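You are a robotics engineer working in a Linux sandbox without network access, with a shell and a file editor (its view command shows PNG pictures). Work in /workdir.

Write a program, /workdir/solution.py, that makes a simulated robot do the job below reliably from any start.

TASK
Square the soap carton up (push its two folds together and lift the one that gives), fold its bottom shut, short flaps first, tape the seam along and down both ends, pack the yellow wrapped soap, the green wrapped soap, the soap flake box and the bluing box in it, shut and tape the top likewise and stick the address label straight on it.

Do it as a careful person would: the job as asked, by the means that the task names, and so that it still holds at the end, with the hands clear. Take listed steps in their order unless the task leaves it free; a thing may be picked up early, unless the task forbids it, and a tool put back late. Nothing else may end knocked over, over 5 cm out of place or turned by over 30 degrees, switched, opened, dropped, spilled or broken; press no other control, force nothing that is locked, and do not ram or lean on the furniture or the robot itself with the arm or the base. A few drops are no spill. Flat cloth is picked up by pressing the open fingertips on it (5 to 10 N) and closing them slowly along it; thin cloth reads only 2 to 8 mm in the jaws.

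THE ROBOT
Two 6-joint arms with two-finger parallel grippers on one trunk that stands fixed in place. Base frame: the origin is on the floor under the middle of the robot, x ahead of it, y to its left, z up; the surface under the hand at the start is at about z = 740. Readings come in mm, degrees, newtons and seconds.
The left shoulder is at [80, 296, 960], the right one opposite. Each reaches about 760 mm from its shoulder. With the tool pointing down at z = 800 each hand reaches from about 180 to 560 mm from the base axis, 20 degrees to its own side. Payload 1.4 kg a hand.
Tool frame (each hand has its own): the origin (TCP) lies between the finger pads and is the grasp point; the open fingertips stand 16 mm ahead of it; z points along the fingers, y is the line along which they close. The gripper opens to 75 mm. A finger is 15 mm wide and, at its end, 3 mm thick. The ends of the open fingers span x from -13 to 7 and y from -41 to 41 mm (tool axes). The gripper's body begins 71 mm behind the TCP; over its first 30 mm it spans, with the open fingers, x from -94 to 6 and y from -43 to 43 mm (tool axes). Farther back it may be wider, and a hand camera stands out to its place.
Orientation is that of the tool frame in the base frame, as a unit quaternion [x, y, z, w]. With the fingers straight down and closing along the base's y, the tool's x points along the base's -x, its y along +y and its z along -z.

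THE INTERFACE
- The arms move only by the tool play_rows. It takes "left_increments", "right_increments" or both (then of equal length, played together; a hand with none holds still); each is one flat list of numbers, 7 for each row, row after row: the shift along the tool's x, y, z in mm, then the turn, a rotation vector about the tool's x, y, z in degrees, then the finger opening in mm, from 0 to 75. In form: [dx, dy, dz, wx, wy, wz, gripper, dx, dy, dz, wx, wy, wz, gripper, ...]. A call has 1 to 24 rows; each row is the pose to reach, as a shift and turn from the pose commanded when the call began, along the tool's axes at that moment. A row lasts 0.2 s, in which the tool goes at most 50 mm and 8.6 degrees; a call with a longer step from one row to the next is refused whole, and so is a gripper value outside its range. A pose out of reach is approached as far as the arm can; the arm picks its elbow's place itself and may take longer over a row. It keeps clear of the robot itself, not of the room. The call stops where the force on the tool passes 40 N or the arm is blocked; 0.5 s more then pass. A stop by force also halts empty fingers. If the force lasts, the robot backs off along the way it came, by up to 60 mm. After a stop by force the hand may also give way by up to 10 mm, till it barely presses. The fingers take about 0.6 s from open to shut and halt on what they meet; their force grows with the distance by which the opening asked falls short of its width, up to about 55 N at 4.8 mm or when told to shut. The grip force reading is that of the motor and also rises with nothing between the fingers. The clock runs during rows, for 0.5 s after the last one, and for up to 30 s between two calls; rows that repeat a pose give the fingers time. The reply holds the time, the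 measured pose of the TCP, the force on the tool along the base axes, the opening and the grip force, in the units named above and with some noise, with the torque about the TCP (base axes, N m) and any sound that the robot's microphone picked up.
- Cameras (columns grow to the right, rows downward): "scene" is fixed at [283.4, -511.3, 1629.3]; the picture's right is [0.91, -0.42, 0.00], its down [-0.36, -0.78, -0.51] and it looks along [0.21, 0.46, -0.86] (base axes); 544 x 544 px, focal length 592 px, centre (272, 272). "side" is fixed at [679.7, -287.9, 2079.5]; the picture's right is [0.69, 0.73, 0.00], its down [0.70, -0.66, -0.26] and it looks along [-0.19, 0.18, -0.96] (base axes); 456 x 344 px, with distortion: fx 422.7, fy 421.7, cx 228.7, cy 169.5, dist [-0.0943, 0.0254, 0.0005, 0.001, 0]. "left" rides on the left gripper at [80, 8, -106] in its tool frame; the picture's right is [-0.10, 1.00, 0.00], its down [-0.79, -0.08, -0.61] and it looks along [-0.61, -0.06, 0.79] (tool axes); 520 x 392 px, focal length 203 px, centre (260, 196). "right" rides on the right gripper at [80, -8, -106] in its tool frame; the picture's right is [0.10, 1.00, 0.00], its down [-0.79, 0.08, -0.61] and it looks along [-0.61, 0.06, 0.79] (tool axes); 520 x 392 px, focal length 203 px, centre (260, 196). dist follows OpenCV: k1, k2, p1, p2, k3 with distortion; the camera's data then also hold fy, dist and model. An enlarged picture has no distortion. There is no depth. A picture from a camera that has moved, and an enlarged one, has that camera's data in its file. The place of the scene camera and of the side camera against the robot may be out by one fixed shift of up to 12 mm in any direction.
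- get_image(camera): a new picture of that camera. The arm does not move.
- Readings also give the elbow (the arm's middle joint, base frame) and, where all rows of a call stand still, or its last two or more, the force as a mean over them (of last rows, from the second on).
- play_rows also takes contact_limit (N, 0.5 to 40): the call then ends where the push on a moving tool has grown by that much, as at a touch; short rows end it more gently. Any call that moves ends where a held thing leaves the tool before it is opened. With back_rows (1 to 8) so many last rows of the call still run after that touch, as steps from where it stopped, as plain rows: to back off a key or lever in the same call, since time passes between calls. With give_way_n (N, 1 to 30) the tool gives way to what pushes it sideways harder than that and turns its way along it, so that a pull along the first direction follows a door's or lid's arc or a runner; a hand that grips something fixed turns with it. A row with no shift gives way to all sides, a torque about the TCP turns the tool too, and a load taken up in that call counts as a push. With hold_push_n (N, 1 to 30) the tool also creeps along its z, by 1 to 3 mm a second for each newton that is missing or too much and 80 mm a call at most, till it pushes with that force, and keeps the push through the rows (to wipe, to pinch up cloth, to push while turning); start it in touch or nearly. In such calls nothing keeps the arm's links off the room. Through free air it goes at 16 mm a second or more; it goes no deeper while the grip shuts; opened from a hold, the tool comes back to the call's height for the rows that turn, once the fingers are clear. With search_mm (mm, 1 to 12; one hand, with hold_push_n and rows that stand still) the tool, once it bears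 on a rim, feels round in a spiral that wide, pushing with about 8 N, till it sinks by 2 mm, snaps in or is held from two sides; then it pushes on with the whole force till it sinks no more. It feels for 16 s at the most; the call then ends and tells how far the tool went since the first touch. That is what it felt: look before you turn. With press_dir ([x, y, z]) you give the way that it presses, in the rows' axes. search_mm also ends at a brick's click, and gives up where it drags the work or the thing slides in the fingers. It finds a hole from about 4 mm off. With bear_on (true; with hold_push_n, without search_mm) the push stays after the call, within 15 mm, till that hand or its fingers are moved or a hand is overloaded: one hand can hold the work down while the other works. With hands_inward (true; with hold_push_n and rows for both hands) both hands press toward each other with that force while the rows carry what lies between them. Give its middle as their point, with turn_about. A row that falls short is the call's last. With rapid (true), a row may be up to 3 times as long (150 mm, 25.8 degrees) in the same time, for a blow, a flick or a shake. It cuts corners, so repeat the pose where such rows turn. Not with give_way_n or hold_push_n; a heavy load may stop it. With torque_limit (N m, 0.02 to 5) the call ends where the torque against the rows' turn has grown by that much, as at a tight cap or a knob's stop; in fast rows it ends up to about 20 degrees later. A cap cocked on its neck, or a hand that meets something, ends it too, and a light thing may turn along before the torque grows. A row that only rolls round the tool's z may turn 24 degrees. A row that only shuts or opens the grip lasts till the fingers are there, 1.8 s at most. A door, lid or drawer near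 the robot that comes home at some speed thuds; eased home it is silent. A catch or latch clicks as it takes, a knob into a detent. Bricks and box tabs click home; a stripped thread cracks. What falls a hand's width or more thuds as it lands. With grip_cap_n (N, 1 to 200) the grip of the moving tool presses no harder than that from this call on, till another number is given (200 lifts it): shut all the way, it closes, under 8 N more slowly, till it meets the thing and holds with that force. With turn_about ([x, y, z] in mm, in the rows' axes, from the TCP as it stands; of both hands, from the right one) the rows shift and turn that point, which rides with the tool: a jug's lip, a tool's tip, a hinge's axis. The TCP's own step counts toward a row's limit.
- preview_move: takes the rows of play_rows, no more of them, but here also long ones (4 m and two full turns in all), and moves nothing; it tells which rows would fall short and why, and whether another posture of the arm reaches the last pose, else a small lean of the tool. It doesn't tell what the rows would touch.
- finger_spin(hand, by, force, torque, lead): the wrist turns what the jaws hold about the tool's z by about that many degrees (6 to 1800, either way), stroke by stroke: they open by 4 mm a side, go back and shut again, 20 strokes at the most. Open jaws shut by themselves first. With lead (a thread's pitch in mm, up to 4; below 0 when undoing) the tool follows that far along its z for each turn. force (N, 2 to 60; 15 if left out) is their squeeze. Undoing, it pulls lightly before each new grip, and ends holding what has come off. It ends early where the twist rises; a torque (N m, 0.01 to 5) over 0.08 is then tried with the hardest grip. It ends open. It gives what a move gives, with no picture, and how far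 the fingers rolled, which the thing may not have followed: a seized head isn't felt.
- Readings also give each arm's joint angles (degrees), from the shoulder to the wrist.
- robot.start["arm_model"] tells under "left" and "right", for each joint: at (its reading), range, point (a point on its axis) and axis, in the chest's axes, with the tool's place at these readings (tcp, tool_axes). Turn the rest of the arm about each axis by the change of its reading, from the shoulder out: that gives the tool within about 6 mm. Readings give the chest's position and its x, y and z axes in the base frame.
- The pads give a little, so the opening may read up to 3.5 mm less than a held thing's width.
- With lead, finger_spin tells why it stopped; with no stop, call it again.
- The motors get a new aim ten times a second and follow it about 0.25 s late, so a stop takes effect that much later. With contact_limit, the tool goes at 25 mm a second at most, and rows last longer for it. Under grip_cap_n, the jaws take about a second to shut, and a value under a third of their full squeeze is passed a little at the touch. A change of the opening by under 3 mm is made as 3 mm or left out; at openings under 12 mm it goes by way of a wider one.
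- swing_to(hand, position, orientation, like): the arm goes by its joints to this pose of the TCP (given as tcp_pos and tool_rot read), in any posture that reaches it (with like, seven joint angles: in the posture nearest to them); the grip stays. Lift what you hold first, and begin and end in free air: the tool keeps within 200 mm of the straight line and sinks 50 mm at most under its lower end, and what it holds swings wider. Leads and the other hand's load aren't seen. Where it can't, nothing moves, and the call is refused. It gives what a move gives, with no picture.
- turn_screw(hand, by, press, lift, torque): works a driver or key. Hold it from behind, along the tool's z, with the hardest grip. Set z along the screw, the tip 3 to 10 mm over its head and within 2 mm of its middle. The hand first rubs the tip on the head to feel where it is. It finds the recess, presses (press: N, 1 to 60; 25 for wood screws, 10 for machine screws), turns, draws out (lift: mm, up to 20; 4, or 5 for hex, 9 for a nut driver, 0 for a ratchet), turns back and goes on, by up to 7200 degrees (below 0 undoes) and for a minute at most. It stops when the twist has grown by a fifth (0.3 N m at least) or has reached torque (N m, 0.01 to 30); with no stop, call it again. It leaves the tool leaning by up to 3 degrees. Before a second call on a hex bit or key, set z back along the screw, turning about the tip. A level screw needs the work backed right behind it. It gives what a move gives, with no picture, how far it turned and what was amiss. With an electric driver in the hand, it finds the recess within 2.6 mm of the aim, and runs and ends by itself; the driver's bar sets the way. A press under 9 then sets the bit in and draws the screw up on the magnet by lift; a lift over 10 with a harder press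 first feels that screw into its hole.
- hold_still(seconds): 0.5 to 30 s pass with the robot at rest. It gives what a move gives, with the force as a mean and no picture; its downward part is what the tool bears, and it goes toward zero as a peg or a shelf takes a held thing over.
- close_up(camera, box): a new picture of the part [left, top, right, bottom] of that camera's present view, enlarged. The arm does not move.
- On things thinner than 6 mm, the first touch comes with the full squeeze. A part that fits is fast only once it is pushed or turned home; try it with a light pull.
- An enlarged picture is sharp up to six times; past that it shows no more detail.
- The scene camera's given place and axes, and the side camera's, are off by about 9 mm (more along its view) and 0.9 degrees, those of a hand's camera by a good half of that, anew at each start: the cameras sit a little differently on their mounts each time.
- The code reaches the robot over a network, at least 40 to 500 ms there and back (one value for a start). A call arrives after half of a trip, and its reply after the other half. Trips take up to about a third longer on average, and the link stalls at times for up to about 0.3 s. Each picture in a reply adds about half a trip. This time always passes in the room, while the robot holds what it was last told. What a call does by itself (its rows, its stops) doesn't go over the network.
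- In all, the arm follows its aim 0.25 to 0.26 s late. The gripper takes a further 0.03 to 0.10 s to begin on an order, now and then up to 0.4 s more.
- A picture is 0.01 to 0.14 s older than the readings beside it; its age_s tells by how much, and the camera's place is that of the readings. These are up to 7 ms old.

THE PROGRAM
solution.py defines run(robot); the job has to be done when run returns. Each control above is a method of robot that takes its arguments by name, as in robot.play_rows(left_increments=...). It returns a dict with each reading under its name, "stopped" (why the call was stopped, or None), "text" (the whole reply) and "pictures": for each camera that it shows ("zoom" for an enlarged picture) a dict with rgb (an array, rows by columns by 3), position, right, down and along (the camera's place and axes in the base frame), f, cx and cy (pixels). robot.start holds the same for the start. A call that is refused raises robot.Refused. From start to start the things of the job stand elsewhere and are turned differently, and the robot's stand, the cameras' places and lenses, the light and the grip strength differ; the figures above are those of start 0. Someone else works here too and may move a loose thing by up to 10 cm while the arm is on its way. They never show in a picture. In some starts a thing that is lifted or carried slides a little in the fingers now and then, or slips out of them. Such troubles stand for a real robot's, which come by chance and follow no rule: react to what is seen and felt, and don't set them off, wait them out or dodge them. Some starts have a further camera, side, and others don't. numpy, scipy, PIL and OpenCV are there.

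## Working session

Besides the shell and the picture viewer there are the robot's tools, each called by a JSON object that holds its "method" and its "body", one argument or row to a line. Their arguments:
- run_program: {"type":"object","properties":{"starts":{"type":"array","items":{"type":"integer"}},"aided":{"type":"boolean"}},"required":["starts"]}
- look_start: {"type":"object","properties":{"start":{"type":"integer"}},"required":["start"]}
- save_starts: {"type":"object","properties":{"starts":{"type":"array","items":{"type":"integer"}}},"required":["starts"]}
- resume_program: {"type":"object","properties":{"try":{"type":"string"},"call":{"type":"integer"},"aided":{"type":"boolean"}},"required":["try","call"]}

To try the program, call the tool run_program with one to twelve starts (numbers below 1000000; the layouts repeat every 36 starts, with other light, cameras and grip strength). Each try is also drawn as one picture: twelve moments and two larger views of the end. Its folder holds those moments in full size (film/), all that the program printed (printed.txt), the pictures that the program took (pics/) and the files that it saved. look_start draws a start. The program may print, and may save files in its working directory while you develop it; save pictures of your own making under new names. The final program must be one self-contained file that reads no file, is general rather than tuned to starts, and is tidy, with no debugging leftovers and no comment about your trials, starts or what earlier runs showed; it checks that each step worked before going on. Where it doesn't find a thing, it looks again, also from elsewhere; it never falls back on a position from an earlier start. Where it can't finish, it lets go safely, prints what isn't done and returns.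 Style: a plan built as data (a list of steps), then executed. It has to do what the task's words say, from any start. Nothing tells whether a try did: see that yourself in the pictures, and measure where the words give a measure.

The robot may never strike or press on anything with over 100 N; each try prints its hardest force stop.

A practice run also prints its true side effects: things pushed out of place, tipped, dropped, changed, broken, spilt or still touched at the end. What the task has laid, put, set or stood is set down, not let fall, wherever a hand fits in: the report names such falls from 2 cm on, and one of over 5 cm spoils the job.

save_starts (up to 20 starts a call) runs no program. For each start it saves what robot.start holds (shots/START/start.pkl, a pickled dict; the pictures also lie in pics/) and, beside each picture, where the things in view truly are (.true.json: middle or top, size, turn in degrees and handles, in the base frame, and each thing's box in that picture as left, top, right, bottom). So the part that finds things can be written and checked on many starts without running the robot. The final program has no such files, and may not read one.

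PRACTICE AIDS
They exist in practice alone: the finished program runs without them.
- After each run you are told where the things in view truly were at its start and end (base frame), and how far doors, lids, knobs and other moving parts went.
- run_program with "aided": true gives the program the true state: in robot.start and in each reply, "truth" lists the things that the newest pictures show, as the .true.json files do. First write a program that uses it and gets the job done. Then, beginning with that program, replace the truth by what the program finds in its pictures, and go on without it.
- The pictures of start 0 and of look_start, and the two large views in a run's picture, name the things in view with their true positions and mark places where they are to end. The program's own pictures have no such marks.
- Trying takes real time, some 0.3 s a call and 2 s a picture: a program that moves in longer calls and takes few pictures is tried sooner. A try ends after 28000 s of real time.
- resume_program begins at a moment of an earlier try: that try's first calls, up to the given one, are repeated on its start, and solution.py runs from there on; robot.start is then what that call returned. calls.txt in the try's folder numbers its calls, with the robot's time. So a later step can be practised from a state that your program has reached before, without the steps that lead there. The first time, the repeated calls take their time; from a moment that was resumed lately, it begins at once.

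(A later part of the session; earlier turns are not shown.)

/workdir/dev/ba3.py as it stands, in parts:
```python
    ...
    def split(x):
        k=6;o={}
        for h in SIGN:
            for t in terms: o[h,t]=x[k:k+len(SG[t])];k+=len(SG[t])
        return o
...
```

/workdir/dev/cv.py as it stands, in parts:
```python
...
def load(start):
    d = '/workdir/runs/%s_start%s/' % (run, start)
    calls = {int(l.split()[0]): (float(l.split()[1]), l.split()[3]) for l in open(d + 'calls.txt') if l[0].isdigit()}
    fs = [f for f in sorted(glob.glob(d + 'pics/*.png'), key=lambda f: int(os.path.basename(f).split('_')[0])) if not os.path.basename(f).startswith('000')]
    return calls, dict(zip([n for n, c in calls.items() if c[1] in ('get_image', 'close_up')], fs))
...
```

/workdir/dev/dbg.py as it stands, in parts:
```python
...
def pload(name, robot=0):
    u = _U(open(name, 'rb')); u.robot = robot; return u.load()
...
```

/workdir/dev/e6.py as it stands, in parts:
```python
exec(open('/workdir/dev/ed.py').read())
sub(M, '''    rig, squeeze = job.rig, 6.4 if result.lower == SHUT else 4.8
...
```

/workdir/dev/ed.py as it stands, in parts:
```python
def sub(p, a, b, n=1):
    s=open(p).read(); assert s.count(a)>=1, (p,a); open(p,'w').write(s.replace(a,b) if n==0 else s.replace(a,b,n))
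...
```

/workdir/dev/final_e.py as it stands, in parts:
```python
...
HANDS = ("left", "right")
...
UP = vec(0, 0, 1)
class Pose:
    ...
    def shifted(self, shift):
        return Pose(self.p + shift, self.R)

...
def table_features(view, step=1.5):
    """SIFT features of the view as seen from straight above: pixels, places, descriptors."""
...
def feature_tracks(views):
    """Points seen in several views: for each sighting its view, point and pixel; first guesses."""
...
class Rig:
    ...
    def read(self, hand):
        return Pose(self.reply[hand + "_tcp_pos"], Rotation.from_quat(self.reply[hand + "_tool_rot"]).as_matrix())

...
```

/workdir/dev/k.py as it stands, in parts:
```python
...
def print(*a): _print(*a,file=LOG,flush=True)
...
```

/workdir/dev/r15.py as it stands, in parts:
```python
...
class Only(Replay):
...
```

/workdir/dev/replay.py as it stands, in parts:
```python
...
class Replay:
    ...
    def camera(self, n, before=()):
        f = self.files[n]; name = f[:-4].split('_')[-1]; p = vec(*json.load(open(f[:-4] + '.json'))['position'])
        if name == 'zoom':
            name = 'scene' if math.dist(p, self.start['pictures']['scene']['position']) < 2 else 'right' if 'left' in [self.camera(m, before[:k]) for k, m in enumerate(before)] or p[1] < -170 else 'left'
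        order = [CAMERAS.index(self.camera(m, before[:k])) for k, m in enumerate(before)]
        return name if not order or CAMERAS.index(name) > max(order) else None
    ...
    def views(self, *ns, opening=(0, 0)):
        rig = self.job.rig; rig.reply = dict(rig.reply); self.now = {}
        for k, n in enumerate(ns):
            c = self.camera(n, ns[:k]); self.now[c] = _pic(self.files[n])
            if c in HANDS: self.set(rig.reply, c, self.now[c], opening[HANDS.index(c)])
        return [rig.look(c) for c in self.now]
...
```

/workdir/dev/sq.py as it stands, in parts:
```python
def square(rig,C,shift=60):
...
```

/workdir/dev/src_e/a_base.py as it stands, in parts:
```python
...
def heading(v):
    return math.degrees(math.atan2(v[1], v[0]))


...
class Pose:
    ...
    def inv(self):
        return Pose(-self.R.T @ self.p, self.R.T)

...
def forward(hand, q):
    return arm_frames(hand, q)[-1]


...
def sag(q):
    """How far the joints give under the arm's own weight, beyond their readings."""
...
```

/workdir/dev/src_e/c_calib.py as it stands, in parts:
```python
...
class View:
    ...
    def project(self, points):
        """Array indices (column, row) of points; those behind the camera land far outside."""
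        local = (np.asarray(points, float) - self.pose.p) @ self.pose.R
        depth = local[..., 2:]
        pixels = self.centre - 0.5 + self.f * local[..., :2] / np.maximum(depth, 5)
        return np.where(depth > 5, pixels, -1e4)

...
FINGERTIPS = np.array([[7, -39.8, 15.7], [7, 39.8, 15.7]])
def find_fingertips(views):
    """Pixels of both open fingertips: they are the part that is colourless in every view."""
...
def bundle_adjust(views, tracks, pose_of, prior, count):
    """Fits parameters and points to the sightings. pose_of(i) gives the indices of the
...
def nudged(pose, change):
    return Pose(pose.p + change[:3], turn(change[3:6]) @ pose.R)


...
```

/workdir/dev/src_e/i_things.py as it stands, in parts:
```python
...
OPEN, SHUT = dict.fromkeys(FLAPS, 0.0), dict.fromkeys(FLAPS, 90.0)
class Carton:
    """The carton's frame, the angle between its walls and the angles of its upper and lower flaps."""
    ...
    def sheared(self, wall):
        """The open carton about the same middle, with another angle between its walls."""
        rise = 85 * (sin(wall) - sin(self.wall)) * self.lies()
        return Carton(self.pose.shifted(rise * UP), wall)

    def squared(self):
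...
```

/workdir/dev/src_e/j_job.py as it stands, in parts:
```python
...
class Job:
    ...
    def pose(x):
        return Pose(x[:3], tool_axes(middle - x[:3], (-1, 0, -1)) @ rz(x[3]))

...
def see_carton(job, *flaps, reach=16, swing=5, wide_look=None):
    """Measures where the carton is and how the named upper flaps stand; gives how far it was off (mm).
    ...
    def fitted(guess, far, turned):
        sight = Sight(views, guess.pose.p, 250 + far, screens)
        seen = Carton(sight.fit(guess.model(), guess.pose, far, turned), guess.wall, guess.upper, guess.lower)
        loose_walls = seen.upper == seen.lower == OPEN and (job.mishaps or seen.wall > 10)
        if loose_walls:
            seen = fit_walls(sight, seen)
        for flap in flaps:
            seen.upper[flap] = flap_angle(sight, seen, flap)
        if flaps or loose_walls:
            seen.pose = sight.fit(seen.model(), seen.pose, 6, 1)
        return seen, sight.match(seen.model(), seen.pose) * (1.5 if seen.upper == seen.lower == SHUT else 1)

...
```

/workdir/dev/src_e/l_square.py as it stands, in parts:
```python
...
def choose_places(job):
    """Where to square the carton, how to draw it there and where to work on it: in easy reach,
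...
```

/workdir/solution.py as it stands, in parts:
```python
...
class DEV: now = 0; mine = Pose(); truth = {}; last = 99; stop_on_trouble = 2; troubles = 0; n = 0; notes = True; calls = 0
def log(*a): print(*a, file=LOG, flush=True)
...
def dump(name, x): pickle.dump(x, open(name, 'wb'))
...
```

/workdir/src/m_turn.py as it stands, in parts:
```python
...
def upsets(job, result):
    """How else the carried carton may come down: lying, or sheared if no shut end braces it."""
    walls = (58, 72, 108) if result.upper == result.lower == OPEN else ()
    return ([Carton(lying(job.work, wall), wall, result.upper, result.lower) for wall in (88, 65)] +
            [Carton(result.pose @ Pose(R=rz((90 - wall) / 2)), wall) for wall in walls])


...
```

```bash
cd /workdir; cut -c1-260 runs/091_start1070/log.txt | grep -v "^  lag" | head -90; export OMP_NUM_THREADS=1; python3 - <<'E'
import glob, cv2, numpy as np, os
fs=[f for f in sorted(glob.glob('/workdir/runs/091_start1070/pics/*.png'), key=lambda f:int(os.path.basename(f).split('_')[0]))]
import json
p0=json.load(open('/workdir/runs/089_start1070/pics/000_scene.json'))['position']
ims=[]
for f in fs:
    d=json.load(open(f[:-4]+'.json'))
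    if np.linalg.norm(np.array(d['position'])-p0)<2:
        im=cv2.resize(cv2.imread(f),(330,330)); cv2.putText(im,os.path.basename(f)[:4],(4,16),0,0.55,(0,255,255),2); ims.append(im)
ims=ims[-24:]; ims+=[ims[0]*0]*(-len(ims)%6)
cv2.imwrite('/workdir/dev/t.png',np.vstack([np.hstack(ims[k:k+6]) for k in range(0,len(ims),6)]))
E
```

```text
   weak 0.14
  v0264_carton m=0.31 slr [ 431.2 -172.8  876.5] 45.7 moved 13 10.7   err [-19.7 -14.9   0.5] -3.8 TRUE [ 451.  -157.9  876. ] yaw 49.5 top [   0    0 -100] walls 64.2 {}
--- turn it bottom up
--- fold the bottom's short flaps
  crease left [  0.   25.    0.    0.   15.    0.    7.4   3.    0.4 -40.6] 0.6
  crease right [-33.4  15.2   6.  -11.4   8.2  -0.3   3.9  -2.5   0.2 -35.1] 0.9
  v0304_carton m=0.37 slr [ 431.2 -174.2  876.5] 46.5 moved 2 0.8   err [-19.8 -16.5   0.5] -2.9 TRUE [ 451.  -157.8  876. ] yaw 49.5 top [   0    0 -100] walls 64.2 {}
   LAG l 83 F 17.7 fold_short_flaps
   LAG r 58 F 13.4 fold_short_flaps
  131 l t=317 p [ 336.5 -111.   964.2] err [ 13.3 -27.4  76.3] [-13.1  -5.3  -0. ] F [-0.2  2.6 17.5] op 75.0 room 4
  131 r t=317 p [ 498.4 -316.8  942. ] err [ 22.8 -20.1  43.1] [-1.4 -9.4 -2.3] F [-3.2 -5.8 11.7] op 74.5 room 18
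    131 TRUE [ 457.2 -163.5  876. ] yaw 49.5 top [   0    0 -100] walls 68.6 {'bb': -11, 'fb': -31, 'lb': 58, 'rb': 32}
   LAG l 61 F 10.9 work_fingers
  pinched l t=324 p [ 348.4 -125.2  964.3] err [ 14.4 -23.8  63.5] [-11.4  -4.8   0.6] F [-2.2  4.6 10.2] op 0.0 room 8
  pinched r t=324 p [ 477.9 -292.8  927.6] err [12.3 -5.4 23.3] [-0.2 -5.  -0.6] F [ 0.6 -2.2  4.5] op 0.0 room 16
    pinched TRUE [ 445.5 -155.5  876. ] yaw 49.5 top [   0    0 -100] walls 78.1 {'bb': -4, 'fb': -20, 'lb': 63, 'rb': 28}
   weak 0.13
  v0335_carton m=0.13 slr [ 423.2 -163.2  876.5] 42.6 moved 14 8.9  {'left': 47, 'right': 8} err [-24.8  -8.8   0.5] -6.0 TRUE [ 448.  -154.5  876. ] yaw 48.7 top [   0    0 -100] walls 77.9 {'bb': -1, 'fb': -12, 'ft': 1, 'lb': 37, 'rb': 15}
   weak 0.13
  v0346_carton m=0.13 slr [ 426.2 -162.5  876.5] 42.0 moved 13 8.3  {'left': 46, 'right': 9} err [-21.8  -8.    0.5] -6.6 TRUE [ 448.  -154.5  876. ] yaw 48.7 top [   0    0 -100] walls 77.9 {'bb': -1, 'fb': -12, 'ft': 1, 'lb': 37, 'rb': 15}
TROUBLE fold the bottom's short flaps a short flap has sprung back [('fold_short_flaps', 2338)]
   l t=347 p [ 344.    66.9 1082.9] err [-1.   1.9 -2.1] [0.1 0.3 0.2] F [ 0.9 -1.5  1.5] op 75.0 room 29
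   r t=347 p [ 252.8 -354.4  951. ] err [-2.2  0.6 -1. ] [-0.1 -0.2  0.1] F [ 0.6 -2.   1.6] op 74.9 room 22
   weak 0.14
  v0360_carton m=0.14 slr [ 424.8 -160.2  876.5] 42.0 moved 3 0.0   err [-23.2  -5.8   0.5] -6.6 TRUE [ 448.  -154.5  876. ] yaw 48.7 top [   0    0 -100] walls 77.9 {'bb': -1, 'fb': -12, 'ft': 1, 'lb': 37, 'rb': 15}
   weak 0.14
  v0384_carton m=0.14 slr [ 425.5 -160.2  876.5] 42.1 moved 2 0.1   err [-22.5  -5.8   0.5] -6.5 TRUE [ 448.  -154.5  876. ] yaw 48.7 top [   0    0 -100] walls 77.9 {'bb': -1, 'fb': -12, 'ft': 1, 'lb': 37, 'rb': 15}
  crease left [  0.   25.    0.    0.   15.    0.    5.6   0.5   0.4 -37.8] 1.1
  crease right [-28.3   8.2  48.8 -12.4   5.9  -0.    3.6  -3.1   0.2 -34.9] 5.0
   weak 0.14
  v0416_carton m=0.14 slr [ 416.8 -155.   876.5] 46.2 moved 10 4.1   err [-31.2  -0.5   0.5] -2.4 TRUE [ 448.  -154.5  876. ] yaw 48.7 top [   0    0 -100] walls 77.9 {'bb': -1, 'fb': -12, 'lb': 37, 'rb': 15}
   weak 0.14
  v0431_carton m=0.14 slr [ 426.2 -163.2  876.5] 41.2 moved 3 0.9   err [-21.8  -8.8   0.5] -7.4 TRUE [ 448.  -154.5  876. ] yaw 48.7 top [   0    0 -100] walls 77.9 {'bb': -1, 'fb': -12, 'ft': 1, 'lb': 37, 'rb': 15}
  131 l t=452 p [ 322.  -102.1  910.2] err [ 11.6 -17.   20.1] [-5.7 -2.9  0.6] F [ 1.5 -0.8  2.7] op 75.0 room 4
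  131 r t=452 p [ 514.2 -292.6 1006.8] err [-2.2  0.2 -3.5] [ 0.1  0.6 -0.2] F [ 5.1 -0.1  2. ] op 74.9 room 19
    131 TRUE [ 431.5 -158.8  876. ] yaw 43.0 top [   0    0 -100] walls 88.0 {'bb': -1, 'fb': -12, 'ft': 2, 'lb': 124, 'rb': 15}
  131 l t=459 p [ 323.8 -104.6  913.1] err [ 0.8 -2.4 10.7] [-1.4  0.   0.3] F [0.3 0.2 0.4] op 6.5 room 8
  131 r t=459 p [ 476.9 -276.4  908.2] err [-9.4  2.3  8.9] [0.6 1.3 0. ] F [-6.5 -2.1  1. ] op 74.9 room 18
    131 TRUE [ 445.5 -157.5  876.8] yaw 47.4 top [   0    0 -100] walls 87.7 {'bb': -1, 'fb': -12, 'lb': 172, 'rb': 125}
  pinched l t=465 p [ 320.5 -101.   912.5] err [-2.5  1.2 10.1] [-0.6  0.7  0. ] F [-1.3  2.6  1.2] op 6.7 room 8
  pinched r t=465 p [ 479.1 -278.3  911.2] err [ 4.  -7.6  6.5] [-0.1 -1.3 -0.3] F [ 0.5 -4.6  1.8] op 7.6 room 16
    pinched TRUE [ 441.5 -154.   877.2] yaw 47.0 top [   0    0 -100] walls 87.3 {'bb': -1, 'fb': -12, 'lb': 172, 'rb': 172}
   weak 0.20
  v0477_carton m=0.20 slr [ 424.8 -171.2  876.5] 43.3 moved 8 2.1   err [-18.8 -15.2   0.5] -3.7 TRUE [ 443.5 -156.   876. ] yaw 47.0 top [   0    0 -100] walls 87.5 {'bb': -1, 'fb': -12, 'lb': 114, 'rb': 114}
--- set the carton in its place
  pinch left [ 52.  40. -18.] 0.0
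  pinch right [ 59.6  66.3 -18.8] 0.6
   weak 0.19
  v0494_carton m=0.19 slr [ 426.2 -172.   876.5] 41.6 moved 2 1.7   err [-17.2 -16.    0.5] -5.4 TRUE [ 443.5 -156.   876. ] yaw 47.0 top [   0    0 -100] walls 87.5 {'bb': -1, 'fb': -12, 'lb': 114, 'rb': 114}
  misses [-1.4  0.   1. ] [0.3 0.  2.9]
  pinched l t=507 p [332.9 -74.9 916.3] err [-11.7  18.4 -25.7] [ 6.8  3.3 -0.8] F [-3.9  2.1 -0.5] op 0.0 room 19
  pinched r t=507 p [ 508.4 -278.   916.1] err [ 14.4 -15.6  -5.2] [-3.2 -4.5 -0.7] F [ 4.2 -4.4 -0.6] op 0.0 room 15
    pinched TRUE [ 445.2 -158.2  880.5] yaw 47.8 top [   1   -3 -100] walls 87.6 {'bb': -1, 'fb': -12, 'lb': 112, 'rb': 112}
  between tips 252 251
  carry l t=511 p [335.7 -68.4 916.9] err [-10.8  19.7 -26.8] [ 7.1  2.9 -0.5] F [-2.9  2.5  1.4] op 0.0 room 28
  carry r t=511 p [ 486.4 -289.9  912.7] err [ 13.1 -17.4  -7.1] [-3.7 -3.9 -1.4] F [ 4.2 -3.3  0.4] op 0.0 room 15
    carry TRUE [ 437.  -162.   879.5] yaw 41.4 top [  -2   -2 -100] walls 87.6 {'bb': -1, 'fb': -12, 'lb': 112, 'rb': 112}
   weak 0.19
  v0521_carton m=0.19 slr [ 416.5 -175.   876.5] 37.1 moved 2 2.1   err [-18.5 -15.    0.5] -3.9 TRUE [ 435. -160.  876.] yaw 41.0 top [   0    0 -100] walls 87.6 {'bb': -1, 'fb': -12, 'lb': 110, 'rb': 110}
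   weak 0.20
  v0538_carton m=0.20 slr [ 415.8 -176.5  876.5] 37.1 moved 3 2.1   err [-19.2 -16.5   0.5] -3.9 TRUE [ 435. -160.  876.] yaw 41.0 top [   0    0 -100] walls 87.6 {'bb': -1, 'fb': -12, 'lb': 110, 'rb': 110}
--- fold the bottom's far long flap
  grip far [13.2  0.2  0.5 73.5] 0.9
   weak 0.20
  v0556_carton m=0.20 slr [ 415.8 -176.5  876.5] 37.7 moved 0 0.6  {'far': -3} err [-19.2 -16.5   0.5] -3.3 TRUE [ 435. -160.  876.] yaw 41.0 top [   0    0 -100] walls 87.6 {'bb': -1, 'fb': -12, 'lb': 110, 'rb': 110}
  35 l t=574 p [398.2 -66.8 978.1] err [ 7.3 -9.3 35.1] [-6.1 -3.2  0.4] F [1.2 1.1 5.1] op 2.7 room 37
  35 r t=574 p [ 253.4 -354.3  950.6] err [-1.6  0.7 -1.4] [-0.1  0.2 -0.1] F [ 0.4 -1.8  0.7] op 0.0 room 21
    35 TRUE [ 433.8 -160.1  876. ] yaw 41.3 top [   0    0 -100] walls 87.7 {'bb': 33, 'fb': -12, 'lb': 105, 'rb': 103}
  72 l t=582 p [376.8 -83.4 943. ] err [ 2.6 -6.4 30.3] [-5.3 -3.1 -0.5] F [ 1.7 -0.1  5.4] op 2.7 room 21
  72 r t=582 p [ 253.4 -354.3  950.6] err [-1.6  0.7 -1.4] [-0.1  0.2 -0.1] F [ 0.2 -1.2 -0.1] op 0.0 room 21
    72 TRUE [ 432.7 -161.2  876.7] yaw 40.5 top [   0    0 -100] walls 88.5 {'bb': 76, 'fb': -12, 'lb': 105, 'rb': 103}
  released l t=587 p [ 332.8  -49.  1001.7] err [-0.1 -0.1  0.3] [-0.1  0.   0. ] F [ 2.8 -3.3 -1.3] op 24.7 room 28
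  released r t=587 p [ 253.3 -354.3  950.5] err [-1.7  0.7 -1.5] [-0.1  0.2 -0.1] F [ 1.2 -1.5  0.2] op 0.0 room 21
    released TRUE [ 432.8 -162.   876. ] yaw 40.5 top [   0    0 -100] walls 88.0 {'bb': 42, 'fb': -12, 'lb': 105, 'rb': 103}
  v0586_carton m=0.27 slr [ 412.8 -177.2  876.5] 37.4 moved 3 0.2  {'far': 41} err [-20.  -15.2   0.5] -3.1 TRUE [ 432.8 -162.   876. ] yaw 40.5 top [   0    0 -100] walls 88.0 {'bb': 42, 'fb': -12, 'lb': 105, 'rb': 103}
```

View /workdir/dev/t.png

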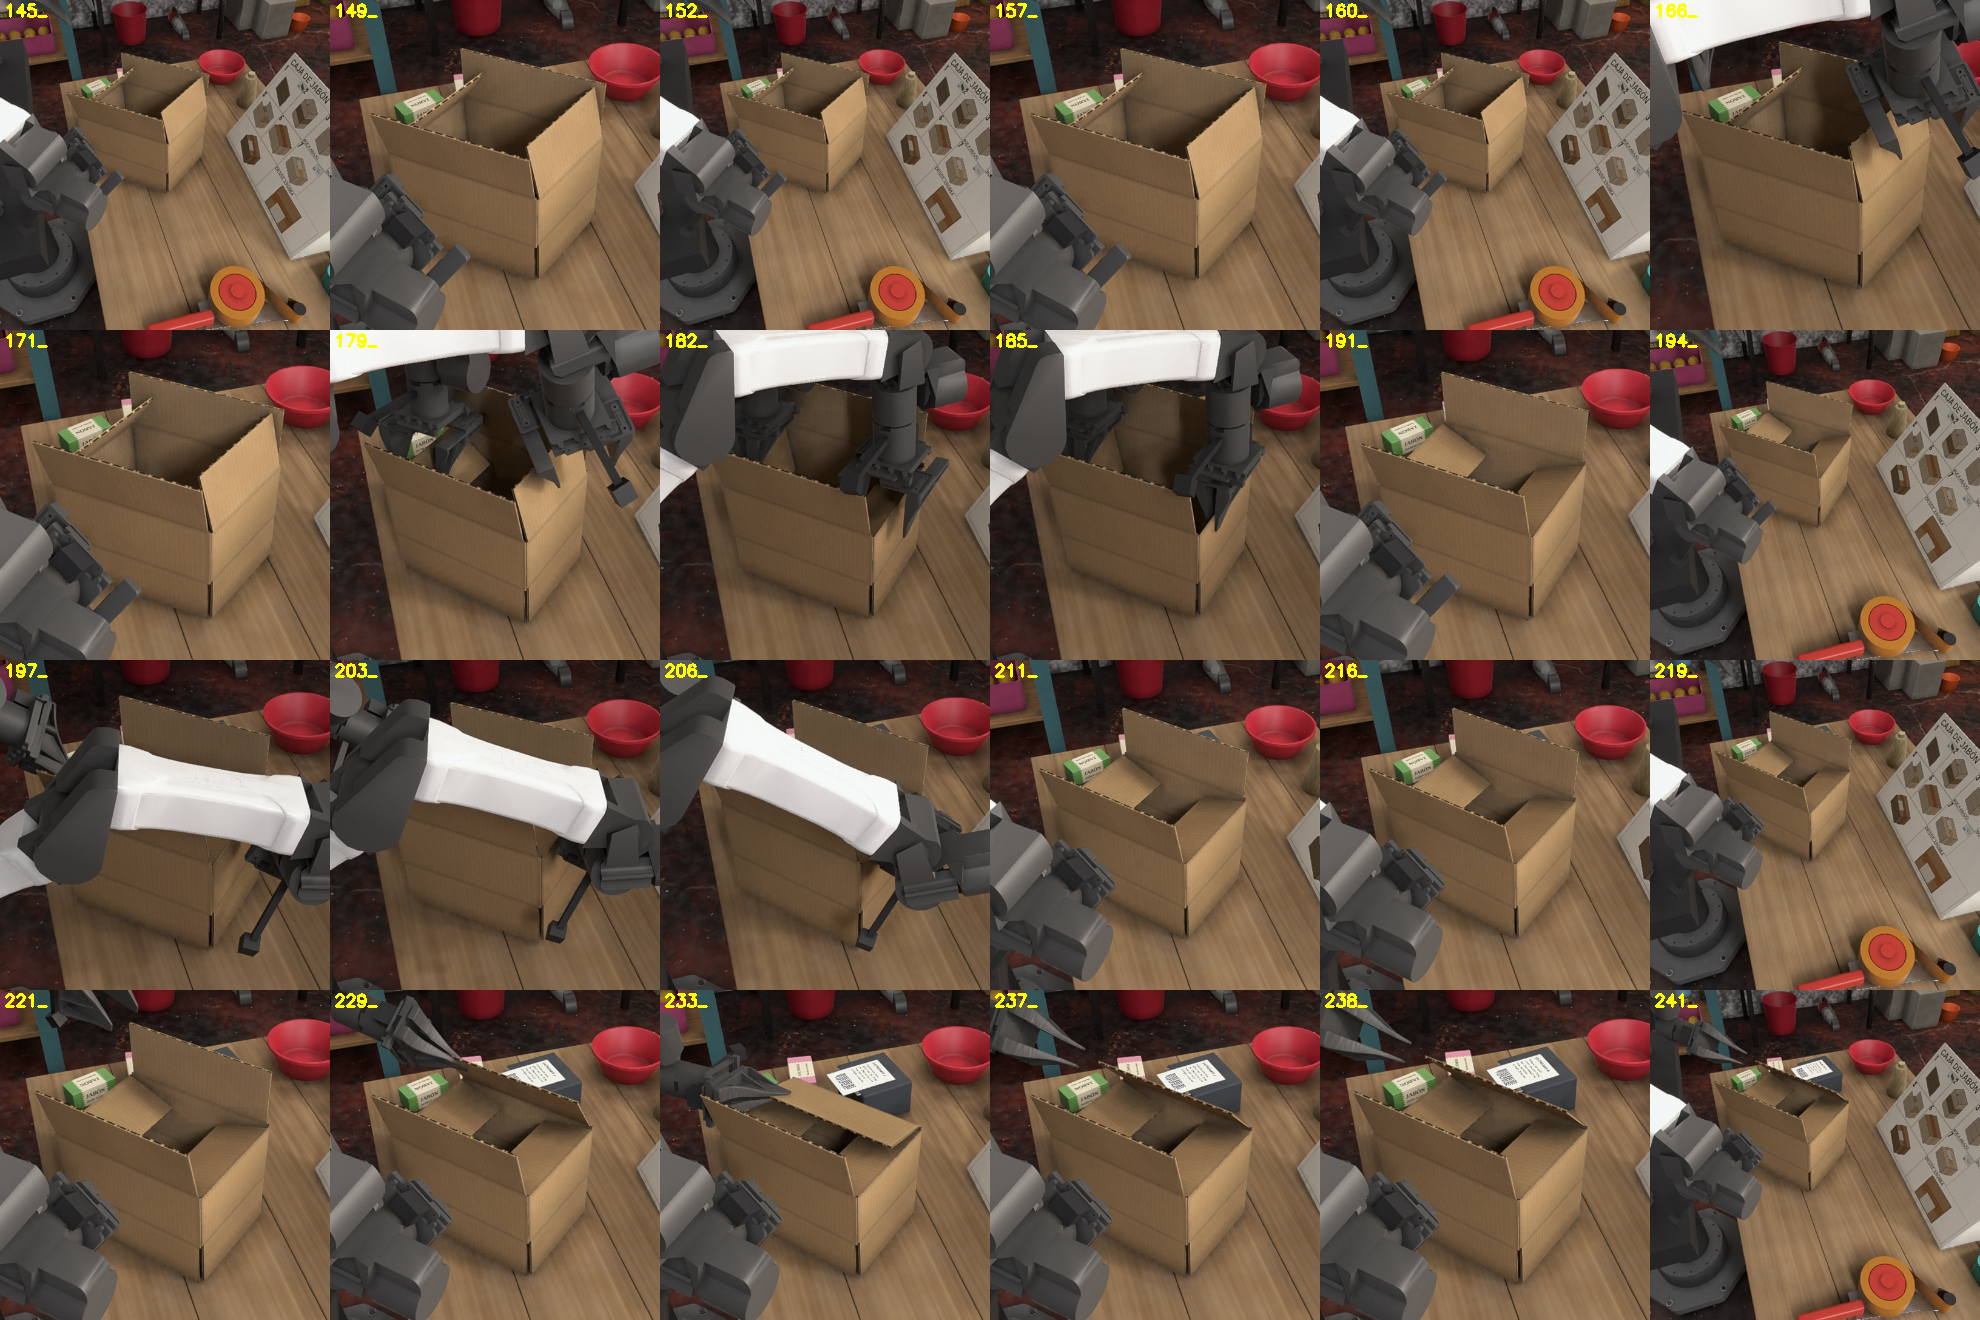

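```bash
cd /workdir; export OMP_NUM_THREADS=1 OPENBLAS_NUM_THREADS=1; cp dev/final_e.py solution.py; python3 - <<'E'
exec(open('/workdir/dev/ed.py').read())
sub('/workdir/src/j_job.py', "loose_walls = seen.upper == seen.lower == OPEN and (job.mishaps or seen.wall > 10)", "loose_walls = seen.loose() and (job.mishaps or seen.wall > 10)")
sub('/workdir/src/i_things.py', '''        return Carton(self.pose.shifted(rise * UP), wall)
''', '''        return Carton(self.pose.shifted(rise * UP), wall, self.upper)

    def loose(self):
        """Whether no flap is folded far enough to keep the walls square."""
        return self.lower == OPEN and max(self.upper.values()) < 70
''')
sub('/workdir/src/m_turn.py', '''    """How else the carried carton may come down: lying, or sheared if no shut end braces it."""
    walls = (58, 72, 108) if result.upper == result.lower == OPEN else ()
''', '''    """How else the carried carton may come down: lying, or sheared if its walls are loose."""
    walls = (58, 72, 108) if result.loose() else ()
''')
E
cat > dev/r18.py <<'E'
exec(open('/workdir/dev/r15.py').read().split('for run in sys.argv')[0])
for run in sys.argv[1:]:
    t = time.time()
    R = Only(run); views = R.all; later = []
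    groups = [g for g in R.groups()[6:] if len(g) == 3]
    for g in groups[:5] + groups[5::max(1, (len(groups) - 5) // 5)][:5]:
        for v, n in zip(R.views(*g, opening=(40, 40)), g):
            if v.camera in HANDS: v.call = n; later.append(v)
    allv = views + later
    found = [table_features(v) for v in allv]
    tf = table_features; it = iter(found); globals()['table_features'] = lambda v: next(it)
    mf = match_features; ids = {id(v) for v in later}
    globals()['match_features'] = lambda va, a, vb, b: [] if id(vb) in ids else mf(va, a, vb, b)
    tracks = feature_tracks(allv); globals()['table_features'] = tf; globals()['match_features'] = mf
    for v in allv: v.small = cv2.resize(v.rgb, None, fx=.25, fy=.25); v.free = None
    for v in later: v.rgb = None
    pickle.dump((views, later, tracks, R.job.rig.nominal_mounts), open('/workdir/dev/cal_%s.pkl' % run, 'wb'))
    print(run, np.bincount(tracks[0], minlength=len(allv))[len(views):], '%.0f s' % (time.time() - t), flush=True)
E
(timeout 280 python3 dev/r18.py 089_start1070 089_start1067 089_start1068 089_start1069 089_start1071 089_start1072 > dev/o1.txt 2>&1 &  timeout 280 python3 dev/r18.py 089_start1073 089_start1074 089_start1075 089_start1076 089_start1063 089_start1066 > dev/o2.txt 2>&1; wait); cat dev/o1.txt dev/o2.txt
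```

```text
089_start1070 [32 51 40 40 36  0 19  0 10  0  0  0 21  0 96 23  0  0 31  0] 27 s
089_start1067 [ 44 104   0  74   0  33   0  19   8   0  28  14  52   0 331 102  77  66  58 112] 26 s
089_start1068 [ 75  92  47  74  51  65  51  70  38  57   0   0   0   0  36   0   0 183   0 101] 25 s
089_start1069 [ 58  88  38  73  17  35   0   0   0   0  11   0  30   0 211 141 129 145   0 138] 25 s
089_start1071 [ 62  76  61  56  59  44  23   0  10   0  49   0   0   0  48   0 215 138   0  43] 22 s
089_start1072 [ 21  95  12  53  21  64   0  42  22   0   0  32  41   0  22 140 188 138   0  26] 21 s
089_start1073 [ 36  59   0  53   0  37  42  52  26   0   0   0   0   0   0   0   0 124   0  96] 26 s
089_start1074 [  0  90   0  25   0  12   0  23   0  20  10  30   0  16   0  21 320  56   0 131] 26 s
089_start1075 [  9  91   0  69  17  25   0  29  11   0   0   0   0   0   0   0 191 117   0  42] 25 s
089_start1076 [ 73 103 163  88  75  95  32  68  36  65  43  49   0  10  24  22  10 113   0  29] 25 s
089_start1063 [ 31  37  42  14   9   0  20   0  13   0  17   0   0   0  19   0 285  84   0  76] 21 s
089_start1066 [ 50  67  56  77  60  96  12  20  29   0   7   0   0  10   0   0 257 136   0   0] 23 s
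```

```bash
cd /workdir; export OMP_NUM_THREADS=1 OPENBLAS_NUM_THREADS=1; cat > dev/r19.py <<'E'
exec(open('/workdir/dev/lib.py').read())
import sys, time, json
from scipy.optimize import least_squares
def cal(views, tracks, mounts, tips, J=(1, 1, 1, 3, 3, 3), V=(0.1, 0.04, 0.04, 0.08, 0.15, 0.15), S=(9, .7), common=None, M=3.5):
    lens = {v.camera: v for v in views}; first = {"left": 0, "right": 12, "scene": 24}; count = 30 + 6 * len(views)
    spread = np.r_[[*J, M, M, M, 0.35, 0.35, 0.35] * 2, [S[0]] * 3, [S[1]] * 3, list(V) * len(views)]
    def pose_of(i):
        view = views[i]; start = first[view.camera]
        if view.camera == "scene": return np.arange(start, start + 6), lambda x: nudged(view.told, x)
        joints = view.joints + sag(view.joints)
        return (np.r_[start:start + 12, 30 + 6 * i:36 + 6 * i], lambda x: forward(view.camera, joints + x[:6] + x[12:]) @ nudged(mounts[view.camera], x[6:12]))
    def tip_misses(hand, x):
        local = nudged(mounts[hand], x[first[hand] + 6:first[hand] + 12]).inv()(FINGERTIPS)
        return (lens[hand].centre - 0.5 + lens[hand].f * local[:, :2] / local[:, 2:] - tips[hand]).ravel()
    prior = lambda x: np.concatenate([x / spread] + [tip_misses(h, x) / 0.5 for h in HANDS])
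    x, points, ds, miss = bundle_adjust(views, tracks, pose_of, prior, count)
    return x, points, ds, miss, spread
VAR = eval(sys.argv[1])
for start in sys.argv[2:]:
    views, later, (si, sp, px, P0), mounts = pickle.load(open('/workdir/dev/cal_089_start%s.pkl' % start, 'rb'))
    tips = {h: find_fingertips([v for v in views if v.camera == h]) for h in HANDS}
    n = len(views); cnt = np.bincount(sp[si < n], minlength=len(P0)); ok = cnt >= 2; idx = np.cumsum(ok) - 1
    m = (si < n) & ok[sp]; tr = (si[m], idx[sp[m]], px[m], P0[ok])
    for name, kw in VAR.items():
        x, P, ds, miss, spread = cal(views, tr, mounts, tips, **kw); out = []
        worst = np.zeros(len(P)); np.maximum.at(worst, tr[1], miss)
        for k, v in enumerate(later):
            mm = (si == n + k) & ok[sp]; j = idx[sp[mm]]; good = (ds[j] < 4) & (worst[j] < 1.5); Q, uv = P[j][good], px[mm][good]
            if len(Q) < 14: continue
            o = 0 if v.camera == 'left' else 12
            def at(d): 
                tool = forward(v.camera, v.joints + sag(v.joints) + x[o:o + 6]); return nudged(tool, d), nudged(tool, d) @ nudged(mounts[v.camera], x[o + 6:o + 12])
            def res(d): v.pose = at(d)[1]; return np.r_[((v.project(Q) - uv) * 203 / v.f).ravel(), 0.3 * d / (8, 8, 8, 1.5, 1.5, 1.5)]
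            d = least_squares(res, np.zeros(6), loss='cauchy', f_scale=3).x; d = least_squares(res, d, loss='cauchy', f_scale=.5).x
            if np.median(np.abs(res(d))) > .5: continue
            out.append((v.camera[0], v.call, *d))
        D = np.array([o[2:] for o in out])
        print(json.dumps(dict(start=start, name=name, j0=x[[0, 12]].round(1).tolist(), scene=x[24:30].round(1).tolist(), miss=round(float(np.median(miss)), 3), own=x[30:].reshape(-1, 6).round(2).tolist(), out=[(o[0], o[1], *np.round(o[2:], 1).tolist()) for o in out])), flush=True)
E
cat > dev/r19s.py <<'E'
import json, numpy as np, sys
R = [json.loads(l) for f in ('o1', 'o2') for l in open('/workdir/dev/%s.txt' % f) if l.startswith('{')]
names = list(dict.fromkeys(r['name'] for r in R))
for s in dict.fromkeys(r['start'] for r in R):
    print(s, ' | '.join('%s j0 %s sx %.0f pos %.1f rot %.2f' % (r['name'], r['j0'], r['scene'][0], np.sqrt((np.array([o[2:5] for o in r['out']]) ** 2).sum(1).mean()), np.sqrt((np.array([o[5:] for o in r['out']]) ** 2).sum(1).mean())) for r in R if r['start'] == s))
for n in names:
    D = np.array([o[2:] for r in R if r['name'] == n for o in r['out']]); print(n, len(D), 'rms', np.sqrt((D ** 2).mean(0)).round(2), 'mean', D.mean(0).round(2), 'miss', np.mean([r['miss'] for r in R if r['name'] == n]).round(3), 'own', np.sqrt((np.array([r['own'] for r in R if r['name'] == n]) ** 2).mean((0, 1))).round(2))
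if len(sys.argv) > 1:
    for r in R:
        if r['start'] == sys.argv[1]: print(r['name'], r['out'])
E
V='dict(A={}, B=dict(J=(.3,1,1,3,3,3)), C=dict(V=(.3,.04,.04,.08,.15,.15)), D=dict(V=(.3,.15,.15,.3,.3,.3)), E=dict(J=(.4,.5,.5,3,3,3), V=(.3,.15,.15,.3,.3,.3)))'
(timeout 280 python3 dev/r19.py "$V" 1070 1067 1068 1069 1071 1072 > dev/o1.txt 2>&1 &  timeout 280 python3 dev/r19.py "$V" 1073 1074 1075 1076 1063 1066 > dev/o2.txt 2>&1; wait); grep -hv '^{' dev/o1.txt dev/o2.txt | head; python3 dev/r19s.py 1070
```

```text
1070 A j0 [2.5, -3.8] sx -54 pos 3.0 rot 0.99 | B j0 [1.4, -2.5] sx -39 pos 4.6 rot 1.01 | C j0 [2.3, -3.5] sx -51 pos 3.3 rot 1.00 | D j0 [1.6, -3.2] sx -44 pos 5.1 rot 0.83 | E j0 [1.0, -2.4] sx -42 pos 5.2 rot 1.14
1067 A j0 [0.6, -1.1] sx -22 pos 4.6 rot 0.69 | B j0 [0.3, -0.7] sx -18 pos 5.4 rot 0.69 | C j0 [0.5, -1.1] sx -20 pos 4.7 rot 0.71 | D j0 [0.2, -0.9] sx -17 pos 5.1 rot 0.67 | E j0 [0.2, -0.7] sx -18 pos 5.0 rot 0.65
1068 A j0 [1.9, -2.4] sx -20 pos 3.4 rot 0.50 | B j0 [1.1, -1.6] sx -12 pos 4.8 rot 0.55 | C j0 [1.8, -2.3] sx -16 pos 3.1 rot 0.38 | D j0 [1.2, -1.9] sx -12 pos 4.9 rot 0.44 | E j0 [0.8, -1.4] sx -12 pos 5.1 rot 0.42
1069 A j0 [-1.5, 1.3] sx 32 pos 4.8 rot 1.02 | B j0 [-0.9, 0.7] sx 24 pos 5.8 rot 1.01 | C j0 [-1.5, 1.2] sx 33 pos 4.5 rot 1.04 | D j0 [-1.3, 1.0] sx 28 pos 4.7 rot 1.08 | E j0 [-1.0, 0.8] sx 31 pos 5.2 rot 0.83
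1071 A j0 [0.9, -0.7] sx 1 pos 4.1 rot 0.75 | B j0 [0.5, -0.4] sx 4 pos 4.4 rot 0.79 | C j0 [0.7, -0.6] sx 4 pos 4.1 rot 0.83 | D j0 [0.6, -0.4] sx 3 pos 5.3 rot 0.84 | E j0 [0.4, -0.3] sx 4 pos 4.8 rot 0.83
1072 A j0 [1.0, -1.6] sx 22 pos 2.3 rot 0.48 | B j0 [0.5, -1.1] sx 18 pos 2.1 rot 0.49 | C j0 [0.8, -1.5] sx 22 pos 2.1 rot 0.48 | D j0 [0.4, -1.4] sx 18 pos 2.6 rot 0.39 | E j0 [0.2, -1.0] sx 19 pos 2.4 rot 0.36
1073 A j0 [-0.1, -0.3] sx 13 pos 2.2 rot 0.57 | B j0 [-0.1, -0.2] sx 13 pos 2.2 rot 0.51 | C j0 [-0.1, -0.2] sx 14 pos 2.4 rot 0.57 | D j0 [-0.2, -0.2] sx 13 pos 1.8 rot 0.22 | E j0 [-0.2, -0.1] sx 14 pos 2.2 rot 0.28
1074 A j0 [-0.2, 0.1] sx 12 pos 27.2 rot 3.46 | B j0 [-0.1, 0.0] sx 12 pos 27.0 rot 3.42 | C j0 [-0.3, 0.1] sx 12 pos 27.5 rot 3.49 | D j0 [-0.2, 0.2] sx 12 pos 27.4 rot 3.53 | E j0 [-0.1, 0.1] sx 11 pos 27.4 rot 3.64
1075 A j0 [0.2, 0.2] sx 9 pos 5.3 rot 1.35 | B j0 [0.2, 0.1] sx 9 pos 5.3 rot 1.36 | C j0 [0.1, 0.2] sx 9 pos 4.4 rot 1.27 | D j0 [0.2, 0.2] sx 8 pos 5.5 rot 1.22 | E j0 [0.2, 0.2] sx 9 pos 4.9 rot 1.03
1076 A j0 [2.0, -0.9] sx -14 pos 6.9 rot 0.90 | B j0 [1.3, -0.3] sx -7 pos 3.6 rot 0.58 | C j0 [1.9, -0.7] sx -11 pos 3.7 rot 0.53 | D j0 [1.7, -0.4] sx -10 pos 3.5 rot 0.58 | E j0 [1.3, -0.2] sx -10 pos 3.5 rot 0.47
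1063 A j0 [-0.5, 1.7] sx -1 pos 10.0 rot 5.23 | B j0 [-0.1, 1.1] sx 1 pos 10.4 rot 5.23 | C j0 [-0.6, 1.7] sx 1 pos 9.9 rot 5.22 | D j0 [-0.4, 1.7] sx -1 pos 6.8 rot 0.85 | E j0 [-0.2, 1.2] sx -1 pos 6.6 rot 0.81
1066 A j0 [-1.0, 1.2] sx -5 pos 45.9 rot 2.49 | B j0 [-0.6, 0.7] sx -8 pos 46.0 rot 2.50 | C j0 [-1.1, 1.2] sx -5 pos 45.8 rot 2.49 | D j0 [-1.1, 1.1] sx -7 pos 5.0 rot 0.83 | E j0 [-0.8, 0.8] sx -7 pos 4.9 rot 0.88
A 54 rms [16.66  3.61  8.54  1.42  1.19  0.99] mean [ 2.34  0.44 -1.59  0.16 -0.12 -0.05] miss 0.214 own [0.09 0.02 0.02 0.06 0.23 0.12]
B 53 rms [16.92  3.03  8.76  1.42  1.21  0.98] mean [ 2.29  0.63 -1.62  0.13 -0.12 -0.08] miss 0.217 own [0.1  0.02 0.02 0.06 0.24 0.13]
C 55 rms [16.47  3.14  8.52  1.42  1.16  0.97] mean [ 2.51  0.63 -1.09  0.13 -0.09 -0.05] miss 0.214 own [0.17 0.02 0.02 0.05 0.2  0.13]
D 52 rms [2.93 2.52 8.89 1.13 0.47 0.51] mean [ 0.07  0.73 -1.16  0.18 -0.   -0.01] miss 0.209 own [0.15 0.06 0.05 0.14 0.29 0.17]
E 53 rms [2.96 2.3  8.82 1.15 0.42 0.48] mean [ 0.04  0.49 -0.93  0.17 -0.02 -0.01] miss 0.21 own [0.18 0.07 0.06 0.13 0.3  0.17]
A [['r', 45, -0.7, 2.5, 1.1, 0.2, 0.4, 0.4], ['l', 113, -0.6, 0.2, 3.1, -1.1, 0.2, -0.6]]
B [['r', 45, 1.3, 1.9, 4.5, 0.2, 0.2, 0.4], ['l', 113, -1.8, -2.1, 3.1, -1.2, 0.1, -0.6]]
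C [['r', 45, -0.5, 2.8, 1.9, 0.1, 0.3, 0.4], ['l', 113, -0.9, 0.1, 3.1, -1.1, 0.2, -0.7]]
D [['r', 45, 1.6, 4.8, 4.1, 0.1, 0.3, 0.3], ['l', 113, -2.2, -0.9, 2.0, -0.9, 0.1, -0.6]]
E [['r', 45, 0.1, 2.2, 4.9, 0.2, 0.3, 0.1], ['l', 113, -4.0, -1.3, 2.7, -1.4, 0.0, -0.7]]
```

```bash
cd /workdir; export OMP_NUM_THREADS=1 OPENBLAS_NUM_THREADS=1; grep -n "sheared(\|loose" src/*.py; grep -n "def keep(" -A12 dev/dbg.py; ls runs/091_start1070 | head; ls dev/*.pkl | head -3; ls runs/091_start1070/v03* dev/v*/v03[68]* 2>/dev/null | head
(timeout 250 python3 dev/dry.py 8 > dev/dryA.out 2>&1 & EYE=1 timeout 250 python3 dev/dry.py 19 > dev/dryB.out 2>&1; wait); tail -5 dev/dryA.out dev/dryB.out | cut -c1-200; grep -c Traceback dev/dryA.out dev/dryB.out
```

```text
src/i_things.py:97:    def sheared(self, wall):
src/i_things.py:102:    def loose(self):
src/j_job.py:26:        """Blocks for each of the loose things on the table."""
src/j_job.py:140:        loose_walls = seen.loose() and (job.mishaps or seen.wall > 10)
src/j_job.py:141:        if loose_walls:
src/j_job.py:145:        if flaps or loose_walls:
src/j_job.py:178:        options = [carton.sheared(wall) for wall in np.clip(carton.wall + step * np.arange(-count, count + 1), 2, 135)]
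src/k_goods.py:226:def loosen(job, name):
src/k_goods.py:273:    loosen(job, name)
src/k_goods.py:283:    loosen(job, name)
src/l_square.py:116:        worth_moving = hard() and loosen(job, name) < FEASIBLE and hard()
src/m_turn.py:43:    """How else the carried carton may come down: lying, or sheared if its walls are loose."""
src/m_turn.py:44:    walls = (58, 72, 108) if result.loose() else ()
72:def keep(job, kind, views, model, pose, size, **more):
73-    DEV.n += 1; name = 'v%04d_%s' % (job.rig.reply['time_s'], kind)
74-    if views:
75-        cv2.imwrite(name + '.png', np.hstack([overlay(v, model, pose, size) for v in views[:3]])[..., ::-1])
76-        pdump(name + '.pkl', dict(views=[plain(v) for v in views], pose=pose, truth=fresh(), obstacles=job.obstacles('carton')[len(job.clutter):], **more))
77-    return name
78-def nearest(D, names, p):
79-    c = [t for t in D.values() if t['name'] in names]
80-    return min(c, key=lambda t: np.linalg.norm(t['centre'] - p)) if c else None
81-GOOD_NAMES = ('wrapped soap', 'soap flake box', 'bluing box')
82-def dev_survey(job, views):
83-    D = fresh(999); pairs = []
84-    for p, names in [(g.pose.p, GOOD_NAMES) for g in job.goods.values()] + [(job.feeder.p, ('address label',)), (job.gun((-141.5, 50.5, 0)), ('red tape gun',)), (job.carton.front().p, ('soap carton',))]:
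calls.txt
film
film.png
log.txt
pics
printed.txt
solution.py
v0264_carton.pkl
v0264_carton.png
v0304_carton.pkl
dev/cal_089_start1063.pkl
dev/cal_089_start1066.pkl
dev/cal_089_start1067.pkl
runs/091_start1070/v0304_carton.pkl
runs/091_start1070/v0304_carton.png
runs/091_start1070/v0335_carton.pkl
runs/091_start1070/v0335_carton.png
runs/091_start1070/v0346_carton.pkl
runs/091_start1070/v0346_carton.png
runs/091_start1070/v0360_carton.pkl
runs/091_start1070/v0360_carton.png
runs/091_start1070/v0384_carton.pkl
runs/091_start1070/v0384_carton.png
dev/dryA.out:0
dev/dryB.out:0
tail: option used in invalid context -- 5
```

```bash
cd /workdir; export OMP_NUM_THREADS=1 OPENBLAS_NUM_THREADS=1; tail -n 4 dev/dryA.out | cut -c1-200; tail -n 4 dev/dryB.out | cut -c1-200; grep -n "def plain" -A6 dev/dbg.py; cat > dev/r20.py <<'E'
exec(open('/workdir/dev/replay.py').read())
import time
R = Replay('089_start1070'); job = R.job; choose_places(job); job.goods = {}
def show(job, views, seen, match, flaps): print('   m=%.3f' % match, seen.pose.p.round(1), round(heading(seen.pose.R[:,0]),1), seen.wall, seen.upper)
dev_carton = show; stand_back = lambda *a: None
for name in ('v0360', 'v0416'):
    d = pload('/workdir/runs/091_start1070/%s_carton.pkl' % name)
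    job.carton = d['before'] if name == 'v0360' else job.carton; job.mishaps = []
    job.rig.look_at = lambda *a, **k: d['views']; t = time.time()
    print(name, see_carton(job, reach=32, swing=8) , time.time() - t)
E
python3 dev/r20.py
```

```text
layout 8 sim 1086 s, 147 pics, cpu 87 y* s* y g s b 
   stick the label on: {'l~feeder': -42}
layout 19 sim 1107 s, 147 pics, cpu 97 y* s* y g s b 
   stick the label on: {'l~feeder': -41}
17:def plain(v): return dict(rgb=v.rgb, camera=v.camera, f=v.f, centre=v.centre, told=(v.told.p, v.told.R), pose=(v.pose.p, v.pose.R), free=v.free, cast=v.cast, joints=getattr(v, 'joints', None))
18-def unplain(d):
19-    v = View.__new__(View); v.cast = np.zeros(3); v.__dict__.update(d); v.told = Pose(*d['told']); v.pose = Pose(*d['pose']); return v
20-class Spy:
21-    def __init__(self, robot):
22-        self._robot = robot; self.start = robot.start; self.Refused = robot.Refused; self.note(robot.start)
23-    def note(self, r):
places [ 384. -198.  740.] 0.0 route 2 work [ 418. -175.  740.] cost 4.5 1.8
Traceback (most recent call last):
  File "/workdir/dev/r20.py", line 10, in <module>
    print(name, see_carton(job, reach=32, swing=8) , time.time() - t)
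                ~~~~~~~~~~^^^^^^^^^^^^^^^^^^^^^^^^
  File "/workdir/src/j_job.py", line 151, in see_carton
    seen, match = fitted(before, reach, swing)
                  ~~~~~~^^^^^^^^^^^^^^^^^^^^^^
  File "/workdir/src/j_job.py", line 138, in fitted
    sight = Sight(views, guess.pose.p, 250 + far, screens)
  File "/workdir/src/h_see.py", line 134, in __init__
    worth = [v.sees(around).mean() * (v.f / math.dist(place, v.pose.p)) ** 0.5 for v in views]
             ^^^^^^
AttributeError: 'dict' object has no attribute 'sees'
```

```bash
cd /workdir; export OMP_NUM_THREADS=1 OPENBLAS_NUM_THREADS=1; sed -i "s/lambda \*a, \*\*k: d\['views'\]/lambda *a, **k: [unplain(v) for v in d['views']]/" dev/r20.py; python3 dev/r20.py
```

```text
places [ 384. -198.  740.] 0.0 route 2 work [ 418. -175.  740.] cost 4.5 1.8
   weak 0.21
   m=0.211 [ 427.8 -172.2  876.5] 45.0 79.5 {'left': np.float64(46.0), 'right': np.float64(9.0), 'far': 0.0, 'near': 0.0}
v0360 17.34290600387377 12.516992092132568
   m=0.229 [ 428.5 -168.8  876.5] 45.8 78.0 {'left': np.float64(46.0), 'right': np.float64(9.0), 'far': 0.0, 'near': 0.0}
v0416 5.515268421021188 4.610999822616577
```

```bash
cd /workdir; export OMP_NUM_THREADS=1 OPENBLAS_NUM_THREADS=1; ./mkfinal; cp solution.py dev/final_f.py; diff dev/final_e.py dev/final_f.py; grep -c "DEV\|dev_\|log(" solution.py; grep -n "DEV\|dev_\| log(" solution.py
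```

```text
unused attr angle 331
2854 solution.py
10:41:14
1191c1191,1195
<         return Carton(self.pose.shifted(rise * UP), wall)
---
>         return Carton(self.pose.shifted(rise * UP), wall, self.upper)
> 
>     def loose(self):
>         """Whether no flap is folded far enough to keep the walls square."""
>         return self.lower == OPEN and max(self.upper.values()) < 70
1444c1448
<         loose_walls = seen.upper == seen.lower == OPEN and (job.mishaps or seen.wall > 10)
---
>         loose_walls = seen.loose() and (job.mishaps or seen.wall > 10)
2087a2092,2098
> def upsets(job, result):
>     """How else the carried carton may come down: lying, or sheared if its walls are loose."""
>     walls = (58, 72, 108) if result.loose() else ()
>     return ([Carton(lying(job.work, wall), wall, result.upper, result.lower) for wall in (88, 65)] +
>             [Carton(result.pose @ Pose(R=rz((90 - wall) / 2)), wall) for wall in walls])
> 
> 
2120c2131
<     job.mishaps += [Carton(lying(job.work, wall), wall, result.upper, result.lower) for wall in (88, 65)]
---
>     job.mishaps += upsets(job, result)
2188c2199
<     far, turned = level_frame(job.carton.pose).gap(job.work)
---
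>     far, turned = level_frame(job.carton.squared()).gap(job.work)
4
929:# Ranges of log(red / green), log(blue / green) and the brightest channel; yellow may be paler where it is less red.
```

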